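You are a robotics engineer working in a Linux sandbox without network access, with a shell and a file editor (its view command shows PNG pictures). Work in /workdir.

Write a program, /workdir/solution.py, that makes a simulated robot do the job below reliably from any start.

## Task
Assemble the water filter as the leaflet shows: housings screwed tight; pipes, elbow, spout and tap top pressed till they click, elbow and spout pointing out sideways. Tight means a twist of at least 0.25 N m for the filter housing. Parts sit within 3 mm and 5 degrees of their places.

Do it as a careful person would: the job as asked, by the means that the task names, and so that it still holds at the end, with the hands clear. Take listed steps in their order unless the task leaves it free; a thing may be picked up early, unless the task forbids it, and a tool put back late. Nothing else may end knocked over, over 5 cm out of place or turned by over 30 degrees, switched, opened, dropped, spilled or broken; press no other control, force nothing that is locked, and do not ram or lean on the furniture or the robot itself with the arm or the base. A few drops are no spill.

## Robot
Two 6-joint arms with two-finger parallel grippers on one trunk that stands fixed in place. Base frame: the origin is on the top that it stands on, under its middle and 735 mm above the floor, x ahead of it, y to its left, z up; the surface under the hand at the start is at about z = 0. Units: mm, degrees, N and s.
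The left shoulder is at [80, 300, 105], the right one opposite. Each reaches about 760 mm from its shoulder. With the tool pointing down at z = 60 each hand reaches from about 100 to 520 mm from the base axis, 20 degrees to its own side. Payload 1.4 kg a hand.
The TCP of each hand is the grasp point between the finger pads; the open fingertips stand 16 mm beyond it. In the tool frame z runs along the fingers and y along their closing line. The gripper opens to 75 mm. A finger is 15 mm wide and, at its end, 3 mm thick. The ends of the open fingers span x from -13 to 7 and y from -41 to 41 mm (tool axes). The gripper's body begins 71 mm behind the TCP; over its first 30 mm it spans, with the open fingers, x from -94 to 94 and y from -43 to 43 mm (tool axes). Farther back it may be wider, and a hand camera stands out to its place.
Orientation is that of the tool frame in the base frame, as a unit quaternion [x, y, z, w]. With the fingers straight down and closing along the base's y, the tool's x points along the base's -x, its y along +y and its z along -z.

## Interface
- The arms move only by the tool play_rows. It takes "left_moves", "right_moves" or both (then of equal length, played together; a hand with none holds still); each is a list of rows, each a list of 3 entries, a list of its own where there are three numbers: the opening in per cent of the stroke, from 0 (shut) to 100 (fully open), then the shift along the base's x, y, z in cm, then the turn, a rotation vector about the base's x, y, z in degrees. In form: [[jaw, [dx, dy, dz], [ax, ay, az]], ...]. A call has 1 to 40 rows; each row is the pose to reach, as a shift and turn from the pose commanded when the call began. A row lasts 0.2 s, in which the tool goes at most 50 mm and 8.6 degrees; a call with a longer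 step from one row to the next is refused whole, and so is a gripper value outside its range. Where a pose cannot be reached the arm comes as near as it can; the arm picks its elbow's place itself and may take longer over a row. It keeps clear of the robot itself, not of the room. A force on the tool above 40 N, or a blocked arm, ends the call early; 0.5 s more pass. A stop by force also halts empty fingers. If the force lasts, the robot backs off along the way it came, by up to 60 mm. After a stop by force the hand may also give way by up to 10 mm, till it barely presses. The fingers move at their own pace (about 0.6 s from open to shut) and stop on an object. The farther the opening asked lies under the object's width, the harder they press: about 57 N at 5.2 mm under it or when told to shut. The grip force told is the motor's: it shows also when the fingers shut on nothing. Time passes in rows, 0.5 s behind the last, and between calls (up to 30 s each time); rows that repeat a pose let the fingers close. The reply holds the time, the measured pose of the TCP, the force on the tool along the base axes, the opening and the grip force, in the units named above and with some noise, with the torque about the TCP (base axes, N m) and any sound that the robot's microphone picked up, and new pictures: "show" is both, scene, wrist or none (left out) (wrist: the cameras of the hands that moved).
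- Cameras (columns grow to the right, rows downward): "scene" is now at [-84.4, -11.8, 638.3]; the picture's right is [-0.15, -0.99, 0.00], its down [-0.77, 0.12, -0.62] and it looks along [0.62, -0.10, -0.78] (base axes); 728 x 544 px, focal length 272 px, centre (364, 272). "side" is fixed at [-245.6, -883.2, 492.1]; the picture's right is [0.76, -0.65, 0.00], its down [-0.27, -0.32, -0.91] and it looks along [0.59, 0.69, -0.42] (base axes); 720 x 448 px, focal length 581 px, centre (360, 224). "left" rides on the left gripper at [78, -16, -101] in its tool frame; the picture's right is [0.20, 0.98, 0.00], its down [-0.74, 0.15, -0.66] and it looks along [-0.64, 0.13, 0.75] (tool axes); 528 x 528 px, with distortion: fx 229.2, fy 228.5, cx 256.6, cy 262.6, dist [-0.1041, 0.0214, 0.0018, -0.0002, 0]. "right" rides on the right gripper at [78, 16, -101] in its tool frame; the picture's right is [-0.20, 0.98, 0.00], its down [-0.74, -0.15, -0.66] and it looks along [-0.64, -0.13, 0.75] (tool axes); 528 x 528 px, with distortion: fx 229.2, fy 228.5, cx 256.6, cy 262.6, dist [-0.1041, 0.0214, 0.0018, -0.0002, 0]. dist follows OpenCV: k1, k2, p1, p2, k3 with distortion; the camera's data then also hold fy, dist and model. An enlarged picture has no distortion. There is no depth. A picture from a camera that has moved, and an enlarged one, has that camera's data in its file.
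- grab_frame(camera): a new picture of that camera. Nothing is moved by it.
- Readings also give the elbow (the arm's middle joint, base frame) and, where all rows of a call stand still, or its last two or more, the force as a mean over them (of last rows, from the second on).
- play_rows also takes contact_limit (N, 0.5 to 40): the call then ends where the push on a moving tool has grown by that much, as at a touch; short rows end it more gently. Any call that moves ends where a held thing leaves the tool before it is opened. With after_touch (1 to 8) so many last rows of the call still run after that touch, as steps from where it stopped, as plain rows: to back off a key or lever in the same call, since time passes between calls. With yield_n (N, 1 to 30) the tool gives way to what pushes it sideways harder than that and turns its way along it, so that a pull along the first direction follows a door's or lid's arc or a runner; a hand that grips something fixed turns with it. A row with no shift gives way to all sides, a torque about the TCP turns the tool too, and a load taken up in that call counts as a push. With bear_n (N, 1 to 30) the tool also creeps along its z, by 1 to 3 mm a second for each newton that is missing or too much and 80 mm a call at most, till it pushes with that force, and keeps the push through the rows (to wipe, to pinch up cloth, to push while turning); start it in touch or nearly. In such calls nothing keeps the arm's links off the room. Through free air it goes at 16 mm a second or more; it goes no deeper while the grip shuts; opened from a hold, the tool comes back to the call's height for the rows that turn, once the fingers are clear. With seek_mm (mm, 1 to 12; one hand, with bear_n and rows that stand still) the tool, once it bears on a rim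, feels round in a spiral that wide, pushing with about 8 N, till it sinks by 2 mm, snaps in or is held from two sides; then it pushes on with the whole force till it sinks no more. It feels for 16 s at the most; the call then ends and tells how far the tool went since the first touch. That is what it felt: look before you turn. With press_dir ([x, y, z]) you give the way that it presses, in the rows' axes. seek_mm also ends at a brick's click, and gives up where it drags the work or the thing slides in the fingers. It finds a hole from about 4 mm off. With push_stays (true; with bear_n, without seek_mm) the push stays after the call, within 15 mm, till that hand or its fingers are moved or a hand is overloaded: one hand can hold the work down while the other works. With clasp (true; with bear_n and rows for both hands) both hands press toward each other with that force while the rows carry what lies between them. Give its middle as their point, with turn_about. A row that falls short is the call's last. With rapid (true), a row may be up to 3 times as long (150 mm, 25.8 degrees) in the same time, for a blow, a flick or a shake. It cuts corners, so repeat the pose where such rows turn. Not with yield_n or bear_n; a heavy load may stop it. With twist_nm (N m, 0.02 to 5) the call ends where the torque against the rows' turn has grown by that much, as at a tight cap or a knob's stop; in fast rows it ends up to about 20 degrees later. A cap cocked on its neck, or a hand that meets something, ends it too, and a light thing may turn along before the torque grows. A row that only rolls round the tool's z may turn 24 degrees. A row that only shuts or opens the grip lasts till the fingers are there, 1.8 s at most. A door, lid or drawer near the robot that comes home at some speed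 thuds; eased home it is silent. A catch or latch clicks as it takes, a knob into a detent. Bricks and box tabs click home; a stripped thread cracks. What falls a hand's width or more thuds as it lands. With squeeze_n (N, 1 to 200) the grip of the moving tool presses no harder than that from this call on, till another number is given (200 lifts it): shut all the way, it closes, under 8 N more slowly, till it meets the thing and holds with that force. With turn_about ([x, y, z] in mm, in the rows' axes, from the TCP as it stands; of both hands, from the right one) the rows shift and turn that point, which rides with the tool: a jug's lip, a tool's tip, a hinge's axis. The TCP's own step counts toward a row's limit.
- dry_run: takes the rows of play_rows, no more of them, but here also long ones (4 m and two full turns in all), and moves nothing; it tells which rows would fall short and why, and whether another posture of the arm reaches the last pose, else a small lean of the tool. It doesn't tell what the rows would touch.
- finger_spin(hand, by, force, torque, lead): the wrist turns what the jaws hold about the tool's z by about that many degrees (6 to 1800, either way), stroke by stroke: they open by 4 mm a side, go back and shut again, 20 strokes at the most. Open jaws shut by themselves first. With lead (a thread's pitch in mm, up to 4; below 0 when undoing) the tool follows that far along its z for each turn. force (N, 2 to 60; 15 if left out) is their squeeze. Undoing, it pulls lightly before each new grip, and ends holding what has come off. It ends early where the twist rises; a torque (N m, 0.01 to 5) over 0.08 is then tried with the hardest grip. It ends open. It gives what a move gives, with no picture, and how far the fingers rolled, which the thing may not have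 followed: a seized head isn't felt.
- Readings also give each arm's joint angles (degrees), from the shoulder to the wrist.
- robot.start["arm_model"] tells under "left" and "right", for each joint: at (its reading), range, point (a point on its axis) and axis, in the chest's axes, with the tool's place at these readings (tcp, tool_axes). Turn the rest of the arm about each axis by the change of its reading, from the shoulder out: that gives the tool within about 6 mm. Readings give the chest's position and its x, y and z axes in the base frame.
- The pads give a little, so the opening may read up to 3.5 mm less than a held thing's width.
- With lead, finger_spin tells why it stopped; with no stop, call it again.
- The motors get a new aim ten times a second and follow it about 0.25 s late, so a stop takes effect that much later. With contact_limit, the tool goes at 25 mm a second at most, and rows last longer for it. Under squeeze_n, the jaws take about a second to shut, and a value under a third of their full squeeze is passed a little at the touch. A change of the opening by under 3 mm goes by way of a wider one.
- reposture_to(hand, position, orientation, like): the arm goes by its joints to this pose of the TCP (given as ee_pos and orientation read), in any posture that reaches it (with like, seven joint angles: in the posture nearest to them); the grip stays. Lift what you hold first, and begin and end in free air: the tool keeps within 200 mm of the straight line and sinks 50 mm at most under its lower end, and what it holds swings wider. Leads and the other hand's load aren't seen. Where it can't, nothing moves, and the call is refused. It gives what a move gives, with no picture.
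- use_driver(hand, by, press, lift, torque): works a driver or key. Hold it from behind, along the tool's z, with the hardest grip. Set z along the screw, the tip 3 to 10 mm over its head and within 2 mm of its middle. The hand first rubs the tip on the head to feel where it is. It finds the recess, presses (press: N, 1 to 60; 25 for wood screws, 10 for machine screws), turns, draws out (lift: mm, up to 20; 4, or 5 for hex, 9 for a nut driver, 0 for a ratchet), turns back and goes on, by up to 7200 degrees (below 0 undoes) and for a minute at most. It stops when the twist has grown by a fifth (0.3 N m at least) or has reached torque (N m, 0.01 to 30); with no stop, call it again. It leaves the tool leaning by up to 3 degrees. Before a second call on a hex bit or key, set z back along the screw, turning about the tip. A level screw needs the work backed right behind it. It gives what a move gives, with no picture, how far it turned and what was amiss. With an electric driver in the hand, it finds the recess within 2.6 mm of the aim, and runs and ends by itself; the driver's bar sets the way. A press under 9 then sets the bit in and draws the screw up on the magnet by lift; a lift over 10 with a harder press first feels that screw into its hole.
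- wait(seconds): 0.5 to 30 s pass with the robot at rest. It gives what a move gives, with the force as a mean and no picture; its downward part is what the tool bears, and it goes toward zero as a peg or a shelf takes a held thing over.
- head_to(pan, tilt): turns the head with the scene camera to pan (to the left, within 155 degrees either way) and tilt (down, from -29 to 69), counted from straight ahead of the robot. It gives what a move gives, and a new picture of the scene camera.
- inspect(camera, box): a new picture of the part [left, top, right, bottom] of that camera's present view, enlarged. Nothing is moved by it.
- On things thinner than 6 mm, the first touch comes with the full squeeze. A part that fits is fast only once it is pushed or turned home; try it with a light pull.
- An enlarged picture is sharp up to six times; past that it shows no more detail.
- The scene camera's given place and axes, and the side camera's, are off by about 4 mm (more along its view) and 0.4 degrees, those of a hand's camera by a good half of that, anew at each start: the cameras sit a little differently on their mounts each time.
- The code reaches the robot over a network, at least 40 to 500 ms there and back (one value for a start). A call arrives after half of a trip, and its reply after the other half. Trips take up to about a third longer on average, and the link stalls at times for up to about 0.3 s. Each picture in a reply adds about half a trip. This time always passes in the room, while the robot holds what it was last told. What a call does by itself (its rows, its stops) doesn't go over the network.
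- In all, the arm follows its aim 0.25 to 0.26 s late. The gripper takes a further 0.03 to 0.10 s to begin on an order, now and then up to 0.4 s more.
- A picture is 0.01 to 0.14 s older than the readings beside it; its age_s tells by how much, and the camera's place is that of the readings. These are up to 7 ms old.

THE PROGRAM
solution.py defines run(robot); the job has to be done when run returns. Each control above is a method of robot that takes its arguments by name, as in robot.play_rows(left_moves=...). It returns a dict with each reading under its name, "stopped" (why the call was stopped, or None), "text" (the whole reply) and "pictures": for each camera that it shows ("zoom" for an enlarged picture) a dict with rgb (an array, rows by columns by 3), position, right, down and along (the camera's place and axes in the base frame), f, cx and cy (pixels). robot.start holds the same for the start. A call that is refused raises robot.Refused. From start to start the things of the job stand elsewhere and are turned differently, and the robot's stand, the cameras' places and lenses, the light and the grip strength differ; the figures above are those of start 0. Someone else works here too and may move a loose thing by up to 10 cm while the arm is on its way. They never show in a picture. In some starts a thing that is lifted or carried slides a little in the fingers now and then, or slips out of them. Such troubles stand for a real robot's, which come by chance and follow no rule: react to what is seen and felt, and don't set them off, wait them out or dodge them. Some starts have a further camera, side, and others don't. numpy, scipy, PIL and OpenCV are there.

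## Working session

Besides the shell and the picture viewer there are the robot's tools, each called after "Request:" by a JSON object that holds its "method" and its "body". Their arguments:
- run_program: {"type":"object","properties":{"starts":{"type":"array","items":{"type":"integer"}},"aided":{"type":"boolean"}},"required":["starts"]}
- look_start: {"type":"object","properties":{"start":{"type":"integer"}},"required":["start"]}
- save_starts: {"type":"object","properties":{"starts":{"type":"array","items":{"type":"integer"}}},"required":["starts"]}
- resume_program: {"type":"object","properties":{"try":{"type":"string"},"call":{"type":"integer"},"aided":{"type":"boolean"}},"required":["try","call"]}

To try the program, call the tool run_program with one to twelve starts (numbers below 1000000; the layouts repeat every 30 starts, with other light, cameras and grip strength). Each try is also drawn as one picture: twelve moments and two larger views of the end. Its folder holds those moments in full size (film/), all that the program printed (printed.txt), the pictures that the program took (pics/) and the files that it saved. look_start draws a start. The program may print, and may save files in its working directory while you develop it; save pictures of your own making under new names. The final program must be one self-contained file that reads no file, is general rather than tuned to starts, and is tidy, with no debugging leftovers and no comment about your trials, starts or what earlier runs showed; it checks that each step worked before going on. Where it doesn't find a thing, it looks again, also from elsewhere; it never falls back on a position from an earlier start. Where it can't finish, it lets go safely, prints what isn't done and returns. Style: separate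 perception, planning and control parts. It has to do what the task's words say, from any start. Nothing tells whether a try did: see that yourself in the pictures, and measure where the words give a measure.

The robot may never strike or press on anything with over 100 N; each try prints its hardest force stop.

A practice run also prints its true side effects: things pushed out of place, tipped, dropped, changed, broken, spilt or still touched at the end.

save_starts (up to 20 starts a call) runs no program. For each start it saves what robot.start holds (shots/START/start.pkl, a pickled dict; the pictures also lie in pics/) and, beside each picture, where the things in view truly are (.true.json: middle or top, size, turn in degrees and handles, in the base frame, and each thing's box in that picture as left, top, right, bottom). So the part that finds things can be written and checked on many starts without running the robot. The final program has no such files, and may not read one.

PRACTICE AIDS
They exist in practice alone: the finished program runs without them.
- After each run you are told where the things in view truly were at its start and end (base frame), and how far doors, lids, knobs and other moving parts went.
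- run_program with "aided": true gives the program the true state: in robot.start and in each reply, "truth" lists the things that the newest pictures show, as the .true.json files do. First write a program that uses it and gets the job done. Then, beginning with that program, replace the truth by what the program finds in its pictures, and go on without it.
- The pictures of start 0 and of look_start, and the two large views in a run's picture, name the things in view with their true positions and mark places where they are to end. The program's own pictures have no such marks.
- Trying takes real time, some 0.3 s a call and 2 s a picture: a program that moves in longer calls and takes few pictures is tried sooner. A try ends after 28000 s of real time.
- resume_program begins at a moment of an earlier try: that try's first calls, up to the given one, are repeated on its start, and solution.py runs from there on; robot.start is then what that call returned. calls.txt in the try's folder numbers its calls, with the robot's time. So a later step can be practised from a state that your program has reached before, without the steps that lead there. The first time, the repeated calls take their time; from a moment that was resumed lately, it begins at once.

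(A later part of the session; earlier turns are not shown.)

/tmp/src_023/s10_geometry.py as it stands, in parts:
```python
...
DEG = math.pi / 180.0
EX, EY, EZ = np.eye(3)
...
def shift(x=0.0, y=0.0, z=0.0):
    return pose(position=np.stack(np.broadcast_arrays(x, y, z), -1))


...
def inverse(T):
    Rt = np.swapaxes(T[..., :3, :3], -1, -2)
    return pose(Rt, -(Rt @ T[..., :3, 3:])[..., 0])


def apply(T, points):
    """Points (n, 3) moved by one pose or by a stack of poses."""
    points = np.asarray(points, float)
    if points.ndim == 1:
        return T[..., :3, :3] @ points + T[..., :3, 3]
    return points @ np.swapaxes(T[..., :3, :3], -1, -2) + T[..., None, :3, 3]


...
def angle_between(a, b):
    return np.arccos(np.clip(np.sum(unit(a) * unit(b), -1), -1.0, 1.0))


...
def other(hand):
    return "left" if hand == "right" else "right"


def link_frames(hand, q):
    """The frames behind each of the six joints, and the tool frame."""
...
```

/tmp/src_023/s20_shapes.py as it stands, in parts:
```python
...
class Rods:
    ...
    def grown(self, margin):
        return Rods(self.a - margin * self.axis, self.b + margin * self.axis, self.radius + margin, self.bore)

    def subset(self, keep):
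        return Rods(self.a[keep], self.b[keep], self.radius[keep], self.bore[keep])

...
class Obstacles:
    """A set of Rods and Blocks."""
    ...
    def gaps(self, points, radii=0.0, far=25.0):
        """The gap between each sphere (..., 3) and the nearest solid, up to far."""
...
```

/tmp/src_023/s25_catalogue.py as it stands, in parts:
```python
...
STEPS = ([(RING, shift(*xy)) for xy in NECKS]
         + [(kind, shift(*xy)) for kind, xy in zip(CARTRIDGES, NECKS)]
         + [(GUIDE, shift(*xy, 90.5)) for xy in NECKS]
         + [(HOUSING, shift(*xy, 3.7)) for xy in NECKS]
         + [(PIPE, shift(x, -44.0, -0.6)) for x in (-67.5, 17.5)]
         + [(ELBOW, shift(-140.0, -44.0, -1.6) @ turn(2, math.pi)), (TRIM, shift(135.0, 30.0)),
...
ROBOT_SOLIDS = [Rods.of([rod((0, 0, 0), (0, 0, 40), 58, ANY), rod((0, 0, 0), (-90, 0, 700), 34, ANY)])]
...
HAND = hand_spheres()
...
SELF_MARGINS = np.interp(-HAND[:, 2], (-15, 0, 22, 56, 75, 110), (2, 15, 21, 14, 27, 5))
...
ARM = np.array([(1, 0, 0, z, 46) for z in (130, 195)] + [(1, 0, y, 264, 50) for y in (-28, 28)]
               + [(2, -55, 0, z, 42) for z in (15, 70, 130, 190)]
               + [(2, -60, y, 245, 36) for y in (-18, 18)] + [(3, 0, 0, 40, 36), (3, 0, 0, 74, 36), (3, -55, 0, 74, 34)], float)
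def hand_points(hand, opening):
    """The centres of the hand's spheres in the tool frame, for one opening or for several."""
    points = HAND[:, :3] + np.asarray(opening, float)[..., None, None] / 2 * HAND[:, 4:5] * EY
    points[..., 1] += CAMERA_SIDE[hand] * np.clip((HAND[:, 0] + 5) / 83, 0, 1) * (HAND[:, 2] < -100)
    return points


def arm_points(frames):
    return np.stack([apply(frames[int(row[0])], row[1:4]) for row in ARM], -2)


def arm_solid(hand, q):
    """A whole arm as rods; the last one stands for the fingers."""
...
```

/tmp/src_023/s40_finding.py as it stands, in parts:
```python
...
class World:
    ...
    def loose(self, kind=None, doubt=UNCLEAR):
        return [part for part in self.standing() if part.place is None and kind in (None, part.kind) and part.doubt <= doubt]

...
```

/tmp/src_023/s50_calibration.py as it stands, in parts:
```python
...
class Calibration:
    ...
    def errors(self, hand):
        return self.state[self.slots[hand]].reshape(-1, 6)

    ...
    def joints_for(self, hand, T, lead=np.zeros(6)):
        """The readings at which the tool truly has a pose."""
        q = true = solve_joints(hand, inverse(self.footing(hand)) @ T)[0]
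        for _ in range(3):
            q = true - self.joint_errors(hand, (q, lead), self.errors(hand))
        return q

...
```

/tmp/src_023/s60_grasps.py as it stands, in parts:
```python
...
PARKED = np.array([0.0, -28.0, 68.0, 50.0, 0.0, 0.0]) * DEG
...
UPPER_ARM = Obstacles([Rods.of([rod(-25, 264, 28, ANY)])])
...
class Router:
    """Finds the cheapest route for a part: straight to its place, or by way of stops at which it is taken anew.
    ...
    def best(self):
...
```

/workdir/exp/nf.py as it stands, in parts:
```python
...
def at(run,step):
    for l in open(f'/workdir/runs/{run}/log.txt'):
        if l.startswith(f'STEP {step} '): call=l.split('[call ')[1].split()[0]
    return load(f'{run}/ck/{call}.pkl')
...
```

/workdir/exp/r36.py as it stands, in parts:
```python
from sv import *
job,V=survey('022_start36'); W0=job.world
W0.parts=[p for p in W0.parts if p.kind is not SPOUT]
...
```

```bash
cd /workdir && cat exp/t4.py | head -60; ls runs | sed 's/_start.*//' | sort -u | tr '\n' ' '; grep -l "dry_run" runs/*/calls.txt; grep -h -B1 -A1 "would meet" runs/02[123]_*/log.txt | grep -c glide
```

```text
import ctypes, fcntl, random, traceback
ctypes.CDLL('libc.so.6').mallopt(-3, 1 << 20)
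_survey = Eyes.survey
def _locked(self, *a, **k):
    files = [open(f'/tmp/survey{i}.lock', 'w') for i in range(4)]
    for f in files:
        try: fcntl.flock(f, fcntl.LOCK_EX | fcntl.LOCK_NB); break
        except OSError: pass
    else: fcntl.flock(random.choice(files), fcntl.LOCK_EX)
    try: return _survey(self, *a, **k)
    finally: [f.close() for f in files]
Eyes.survey = _locked
def things(tap):
    t = tap.truth
    if t is None: return []
    if isinstance(t, dict): t = t.get('things', None) or sum([v['things'] if isinstance(v, dict) else v for v in t.values() if isinstance(v, (dict, list))], [])
    return [e for e in t if isinstance(e, dict) and 'centre' in e]
def verdict(job, tap):
    seen = {}
    for x in (-130, 0, 135):
        job.eyes.scene_zoom(apply(job.world.base, np.array(list(itertools.product((x - 45, x + 45), (-70, 60), (0, 110))))))
        seen.update({(e['name'], tuple(e['centre'])): e for e in things(tap)})
    base = [e for e in seen.values() if e['name'] == 'filter base']
    if not base: return log('no truth', str(tap.truth)[:300])
    B = pose(position=base[0]['centre']) @ turn(2, base[0]['yaw'] * DEG)
    log('TRUTH base', base[0]['centre'], base[0]['yaw'], base[0]['tilt'], '|', ' | '.join(f"{e['name'].split()[-1][:5]} {apply(inverse(B), np.array(e['centre'])).round().astype(int).tolist()} y{wrap((e['yaw'] - base[0]['yaw']) * DEG) / DEG:.0f} t{e['tilt']}" for e in sorted(seen.values(), key=lambda e: e['name']) if e is not base[0]))
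def steps(job, tap, order):
    failed, t0 = [], tap.time
    for k in order:
        kind, place = STEPS[k]
        log("STEP", k, kind.name, now()); checkpoint(job, globals())
        tap.deadline = min(tap.time + (260 if kind in (HOUSING, ELBOW, SPOUT) or k == 0 else 170), t0 + 2500)
        try: done = job.fit(kind, place)
        except TimeoutError: done = False
        except Exception: done = False; log(traceback.format_exc())
        if not done:
            failed.append(k); log("FAILED", k); tap.deadline = tap.time + 90
            try: job.leave()
            except Exception: log(traceback.format_exc()); break
            if len(failed) > 2 or tap.time > t0 + 2500: break
    tap.deadline = 1e9
    job.leave()
    log("END", now()); print('failed', failed, 'last', k)

import pickle
def ticket():
    with open('/tmp/ticket','a+') as f:
        fcntl.flock(f, fcntl.LOCK_EX); f.write('x'); f.flush(); f.seek(0); return len(f.read()) - 1
def probe(job, tap, n, count):
    rng = np.random.default_rng(n); W = World(shift(450, 0, 12)); W.set_base(shift(650, 0, 48.7)); out = []
    class A:
        def __init__(s, h): s.hand, s.q = h, PARKED
        def kinematics(s): return Kinematics(s.hand, np.eye(4), np.zeros(6))
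    arms = {h: A(h) for h in HANDS}
    while len(out) < count:
        kind = [TRIM, GUIDE, SEDIMENT, TAP][rng.integers(4)]; side = rng.choice([-1, 1])
        T = shift(rng.uniform(125, 180), side * rng.uniform(225, 385), 0.0); p = Part(kind, T); W.parts = [p]
        R = Router(W, arms, p, None, slack=1.0)
        for h, o in R.first.items():
            if not len(o.ids): continue
002 003 004 005 006 007 008 009 010 011 012 013 014 015 016 017 018 019 020 021 022 023 runs/005_start1/calls.txt
runs/011_start1/calls.txt
runs/016_start1/calls.txt
runs/016_start10/calls.txt
runs/016_start14/calls.txt
runs/016_start15/calls.txt
runs/016_start17/calls.txt
runs/016_start2/calls.txt
runs/016_start6/calls.txt
runs/016_start7/calls.txt
runs/017_start7/calls.txt
3
```

```bash
cd /workdir && sed -n 60,100p exp/t4.py; ls runs/01[67]_start*/ runs/011_start1 | grep -v "^$" | grep -i "pkl\|npy\|probe" | head; grep -l "probe" exp/*.py; cat exp/$(grep -l "probe.*pkl\|probes" exp/*.py | grep -v t4 | head -1 | xargs basename) | head -60
```

```text
            if not len(o.ids): continue
            some = rng.permutation(len(o.ids))[:500]; tools = o.tool(some); g = o.grasps.subset(o.ids[some]); a = o.around
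            pts = apply(tools, hand_points(h, opening_for(g.width))); rad = HAND[:, 3] + HAND[:, 5]
            ok = a.floors.gaps(pts + BRUSH[:, None] * EZ, rad).min(1) > -1
            score = np.where(ok, np.minimum(a.hand_gaps(tools, opening_for(g.width)), a.arm_gaps(o.q[some].astype(float)) - 5), -99)
            for k in np.argsort(-score)[:12][::4]:
                if not -32 < score[k] < 6: continue
                arm = job.arms[h]; q = solve_joints(h, tools[k])[0]; up = q.copy(); up[1] -= 0.35; up[2] -= 0.25 * (q[2] > 2)
                qs = np.r_[np.linspace(PARKED, up, 9)[1:], np.linspace(up, q, 5)[1:]]
                jaw = float(opening_for(g.width[k])) / 0.75
                moves = [[jaw, (d[:3] / 10).tolist(), (d[3:] / DEG).tolist()] for d in (difference(M, forward(h, PARKED)) for M in forward(h, qs))]
                try: r = tap._r.dry_run(**{h + '_moves': moves})
                except tap.Refused as e: r = {'text': 'REFUSED ' + str(e)}
                out.append((h, q, jaw, kind.name, T[:3, 3], score[k], r['text'][:700]))
    pickle.dump(out, open('probe.pkl', 'wb'))
def told(job, tap, part, label):
    job.eyes.scene_zoom(part.middle + np.array(list(itertools.product((-12, 12), repeat=3))))
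    th = things(tap); base = [e for e in th if e['name'] == 'filter base']
    log('TOLD', label, [(e['name'][-9:], e['centre'], e['yaw'], e['tilt']) for e in th if e['name'] == 'filter base' or e['name'].split()[-1] in part.kind.name], 'believed', math.atan2(job.world.base[1, 0], job.world.base[0, 0]) / DEG)
def via_holder(job, kind):
    orig, hands = Router.add_stops, job.hands
    def only(self):
        for socket in self.world.sockets(self.kind):
            if not self.world.over_base(socket[:3, 3]) and set(self.world.intruders(self.kind, socket)) <= {self.part}:
                for yaw in [0.0] if kind is PIPE else np.arange(12) * 30 * DEG:
                    options = {hand: self.seat_options(hand, socket @ turn(2, yaw)) for hand in HANDS}
                    self.stops.append([options, options])
    Router.add_stops = only
    try:
        route = job.cheapest([(p, None) for p in job.world.loose(kind)], 0.0); log('VIA', kind.name, route is not None, now())
        if route:
            part, _, leg = route; hands.pick(part, hands.approach(part, leg, None)); leg = job.onward(None)
            if leg.seated:
                hands.seat(leg); hands.let_go(); told(job, job.robot, part, 'holder')
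                job.hidden = [p for p in job.world.loose(kind) if p is not part]
                for p in job.hidden: p.misses = 1
    finally: Router.add_stops = orig
    return True
def run(robot):
    n = ticket(); tap = Tap(robot); job = Job(tap); job.begin(52.0); hands = job.hands
    for arm in job.arms.values(): hands.park(arm)
probe.pkl
probe.pkl
probe.pkl
probe.pkl
probe.pkl
probe.pkl
probe.pkl
probe.pkl
probe.pkl
exp/probe.py
exp/probe2.py
exp/probe3.py
exp/probe_an.py
exp/probe_an2.py
exp/probe_an3.py
exp/t3.py
exp/t4.py
import sys,pickle,re; sys.path.insert(0,'/workdir/src')
from s60_grasps import *
D=pickle.load(open('/workdir/runs/011_start1/probe.pkl','rb'))
def parts(hand,q):
    f=link_frames(hand,q); P=np.r_[apply(f[6],hand_points(hand,60.)),arm_points(f)[1:]]; R=np.r_[HAND[:,3],ARM[1:,4]]
    out={}
    sol={'trunk':[ROBOT_SOLIDS[0].subset([0])],'pole':[ROBOT_SOLIDS[0].subset([1])],'own':ROBOT_SOLIDS[1:3] if hand=='left' else ROBOT_SOLIDS[3:5],'ofoot':ROBOT_SOLIDS[3:5] if hand=='left' else ROBOT_SOLIDS[1:3],'oarm':[arm_solid(other(hand),PARKED)]}
    for k,s in sol.items():
        g=Obstacles(s).gaps(P,R,far=200); out[k]=(g.min(),g.argmin(),P[g.argmin()])
    own=apply(inverse(f[1])@f[6],hand_points(hand,60.)); g=UPPER_ARM.gaps(own,HAND[:,3],far=200); out['upper']=(g.min(),g.argmin(),P[g.argmin()])
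    return out
import collections
G=collections.defaultdict(list)
for hand,rows,t in D:
    m=re.search(r'\(row (\d+): ([^;]*);',t)
    k=int(m.group(1))-2 if m else len(rows)-1
    o=parts(hand,rows[k]); name=min(o,key=lambda n:o[n][0]); g,i,P=o[name]
    G[(m.group(2)[-12:] if m else 'free',name)].append((round(g),'A' if i>=len(HAND) else tuple(HAND[i,[0,2]].round().astype(int).tolist()),P.round().astype(int).tolist()))
if __name__=='__main__':
  for k,v in G.items():
    v.sort(key=lambda e:-e[0]); print(k,len(v),'gaps',np.percentile([e[0] for e in v],[0,25,50,75,100]))
    if k[0]!='free': print('    ',v[:7])
```

```bash
cd /workdir/exp && grep -n "guide" -A1 ../runs/022_start36/log.txt | grep "leg\|STEP" | head -8 | cut -c1-120; cat > sc.py <<'EOF'
from tb import *
def parts(hand,q,opening=45.):
    f=link_frames(hand,q); P=np.r_[apply(f[6],hand_points(hand,opening)),arm_points(f)]; R=np.r_[HAND[:,3]+SELF_MARGINS,ARM[:,4]+15]
    out={}
    sol={'trunk':[ROBOT_SOLIDS[0].subset([0])],'pole':[ROBOT_SOLIDS[0].subset([1])],'plate':ROBOT_SOLIDS[1:2] if hand=='left' else ROBOT_SOLIDS[3:4],'foot':ROBOT_SOLIDS[2:3] if hand=='left' else ROBOT_SOLIDS[4:5],'ofoot':ROBOT_SOLIDS[3:5] if hand=='left' else ROBOT_SOLIDS[1:3],'oarm':[arm_solid(other(hand),PARKED)]}
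    lab=lambda i:('A%d'%(i-len(HAND)) if i>=len(HAND) else 'H%d,%d'%tuple(HAND[i,[0,2]]))
    for k,s in sol.items():
        g=Obstacles([x.grown(-4.) if isinstance(x,Rods) else x for x in s]).gaps(P,R,far=200); out[k]=(g.min(),lab(g.argmin()))
    own=apply(inverse(f[1])@f[6],hand_points(hand,50.)); g=UPPER_ARM.gaps(own,HAND[:,3]+SELF_MARGINS,far=200); out['upper']=(g.min(),lab(g.argmin()))
    return ' '.join(f'{k} {g:.0f} {l}' for k,(g,l) in sorted(out.items(),key=lambda e:e[1][0])[:3])
if __name__=='__main__':
  for run in ('023_start66','022_start36'):
    job=at(run,8); W=job.world; kind,place=STEPS[8]
    for a in job.arms.values(): a.q=PARKED
    print(run,job.hands.calibration.errors('left')[[0,5]])
    part=W.loose(kind)[0]
    for n in range(5):
        leg=Router(W,job.arms,part,W.base@place).best(); arm=job.arms[leg.hand]
        G=leg.source@leg.T
        print(round(leg.cost,1),'tilt',round(angle_between(G[:3,2],-EZ)/DEG),'z',G[:3,2].round(2),'x',G[:3,0].round(2),'back',leg.back)
        for nm,T in (('grasp',G),('off',G@shift(z=-leg.back))):
            q=arm.joints_for(T); print('    ',nm,q/DEG,parts(leg.hand,q))
        W.shunned+= [G]*3
EOF
python3 sc.py
```

```text
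191:STEP 6 top guide [call 192 t 458 cpu 77 mem 319]
192-  leg right 3.04 final tilt 15 > 16 w 32.00 at [247.9 134.5 23.3] [call 194 t 464 cpu 78 mem 319]
217:STEP 7 top guide [call 213 t 494 cpu 80 mem 319]
218-  leg left 3.44 final tilt 22 > 23 w 32.00 at [325.1 289.7 23.2] [call 215 t 499 cpu 80 mem 319]
242:STEP 8 top guide [call 232 t 528 cpu 82 mem 319]
243-  leg left 6.60 final tilt 23 > 23 w 32.00 at [125.9 360.8 12.7] [call 232 t 528 cpu 82 mem 319]
023_start66 [[-0.7  0.  -0.4 -1.8 -2.1 -2.1]
 [-1.7 -1.4 -0.4 -0.2 -0.1 -0.1]]
5.5 tilt 15 z [-0.2  0.1 -1. ] x [-0.9  0.3  0.3] back 27.0
     grasp [ 10.7 -14.6 144.9  65.3  -6.4  32.1] upper -2 H-9,-75 foot 3 H0,-22 plate 5 H0,5
     off [  9.4 -15.8 139.2  72.2  -6.1  30.8] upper -3 H0,-22 foot 11 H2,-10 plate 27 H-18,-1
6.4 tilt 14 z [-0.  -0.2 -1. ] x [-0.1 -1.   0.2] back 27.0
     grasp [ 59.8 -12.6 143.   65.3   7.9 -22. ] plate 2 H-18,-1 upper 8 H-9,-75 foot 11 H0,-22
     off [ 60.7 -13.8 137.4  72.1   7.7 -21.2] upper 6 H0,-22 foot 19 H2,-10 plate 28 H-18,-1
20.5 tilt 15 z [-0.2  0.1 -1. ] x [-0.9  0.3  0.3] back 27.0
     grasp [ 10.7 -14.6 144.9  65.3  -6.4  32.1] upper -2 H-9,-75 foot 3 H0,-22 plate 5 H0,5
     off [  9.4 -15.8 139.2  72.2  -6.1  30.8] upper -3 H0,-22 foot 11 H2,-10 plate 27 H-18,-1
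21.4 tilt 14 z [-0.  -0.2 -1. ] x [-0.1 -1.   0.2] back 27.0
     grasp [ 59.8 -12.6 143.   65.3   7.9 -22. ] plate 2 H-18,-1 upper 8 H-9,-75 foot 11 H0,-22
     off [ 60.7 -13.8 137.4  72.1   7.7 -21.2] upper 6 H0,-22 foot 19 H2,-10 plate 28 H-18,-1
35.5 tilt 15 z [-0.2  0.1 -1. ] x [-0.9  0.3  0.3] back 27.0
     grasp [ 10.7 -14.6 144.9  65.3  -6.4  32.1] upper -2 H-9,-75 foot 3 H0,-22 plate 5 H0,5
     off [  9.4 -15.8 139.2  72.2  -6.1  30.8] upper -3 H0,-22 foot 11 H2,-10 plate 27 H-18,-1
022_start36 [[ -0.8   0.1  -0.5  -1.7  -2.1  -2.3]
 [-11.3  -2.4  -0.5  -0.3  -0.2  -0.1]]
6.6 tilt 23 z [-0.3  0.2 -0.9] x [-0.8  0.5  0.4] back 27.0
     grasp [  2.4  -8.3 144.4  66.7 -10.5  34. ] upper -1 H-9,-75 foot -0 H0,-22 plate 4 H-7,-1
     off [  0.5  -9.2 138.7  73.6  -9.8  32.2] upper -3 H0,-22 foot 9 H0,-22 plate 25 H-18,-1
12.0 tilt 8 z [-0.1 -0.1 -1. ] x [-0.3 -0.9  0.1] back 27.0
     grasp [ 52.3 -18.8 144.7  64.2   3.9 -18.9] plate 3 H-18,-1 upper 4 H-9,-75 foot 11 H0,-22
     off [ 52.6 -20.1 139.1  71.1   3.9 -18.6] upper 4 H0,-22 foot 17 H2,-10 plate 30 H-18,-1
13.2 tilt 15 z [ 0.  -0.2 -1. ] x [ 0.2 -0.9  0.3] back 27.0
     grasp [ 68.5 -15.9 145.4  65.7   9.7 -31.9] upper -5 H-9,-75 foot 2 H0,-22 plate 3 H-18,-1
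     off [ 69.8 -17.  139.7  72.6   9.4 -30.7] upper -4 H0,-22 foot 10 H0,-22 plate 29 H-18,-1
21.6 tilt 23 z [-0.3  0.2 -0.9] x [-0.8  0.5  0.4] back 27.0
     grasp [  2.4  -8.3 144.4  66.7 -10.5  34. ] upper -1 H-9,-75 foot -0 H0,-22 plate 4 H-7,-1
     off [  0.5  -9.2 138.7  73.6  -9.8  32.2] upper -3 H0,-22 foot 9 H0,-22 plate 25 H-18,-1
27.0 tilt 8 z [-0.1 -0.1 -1. ] x [-0.3 -0.9  0.1] back 27.0
     grasp [ 52.3 -18.8 144.7  64.2   3.9 -18.9] plate 3 H-18,-1 upper 4 H-9,-75 foot 11 H0,-22
     off [ 52.6 -20.1 139.1  71.1   3.9 -18.6] upper 4 H0,-22 foot 17 H2,-10 plate 30 H-18,-1
```

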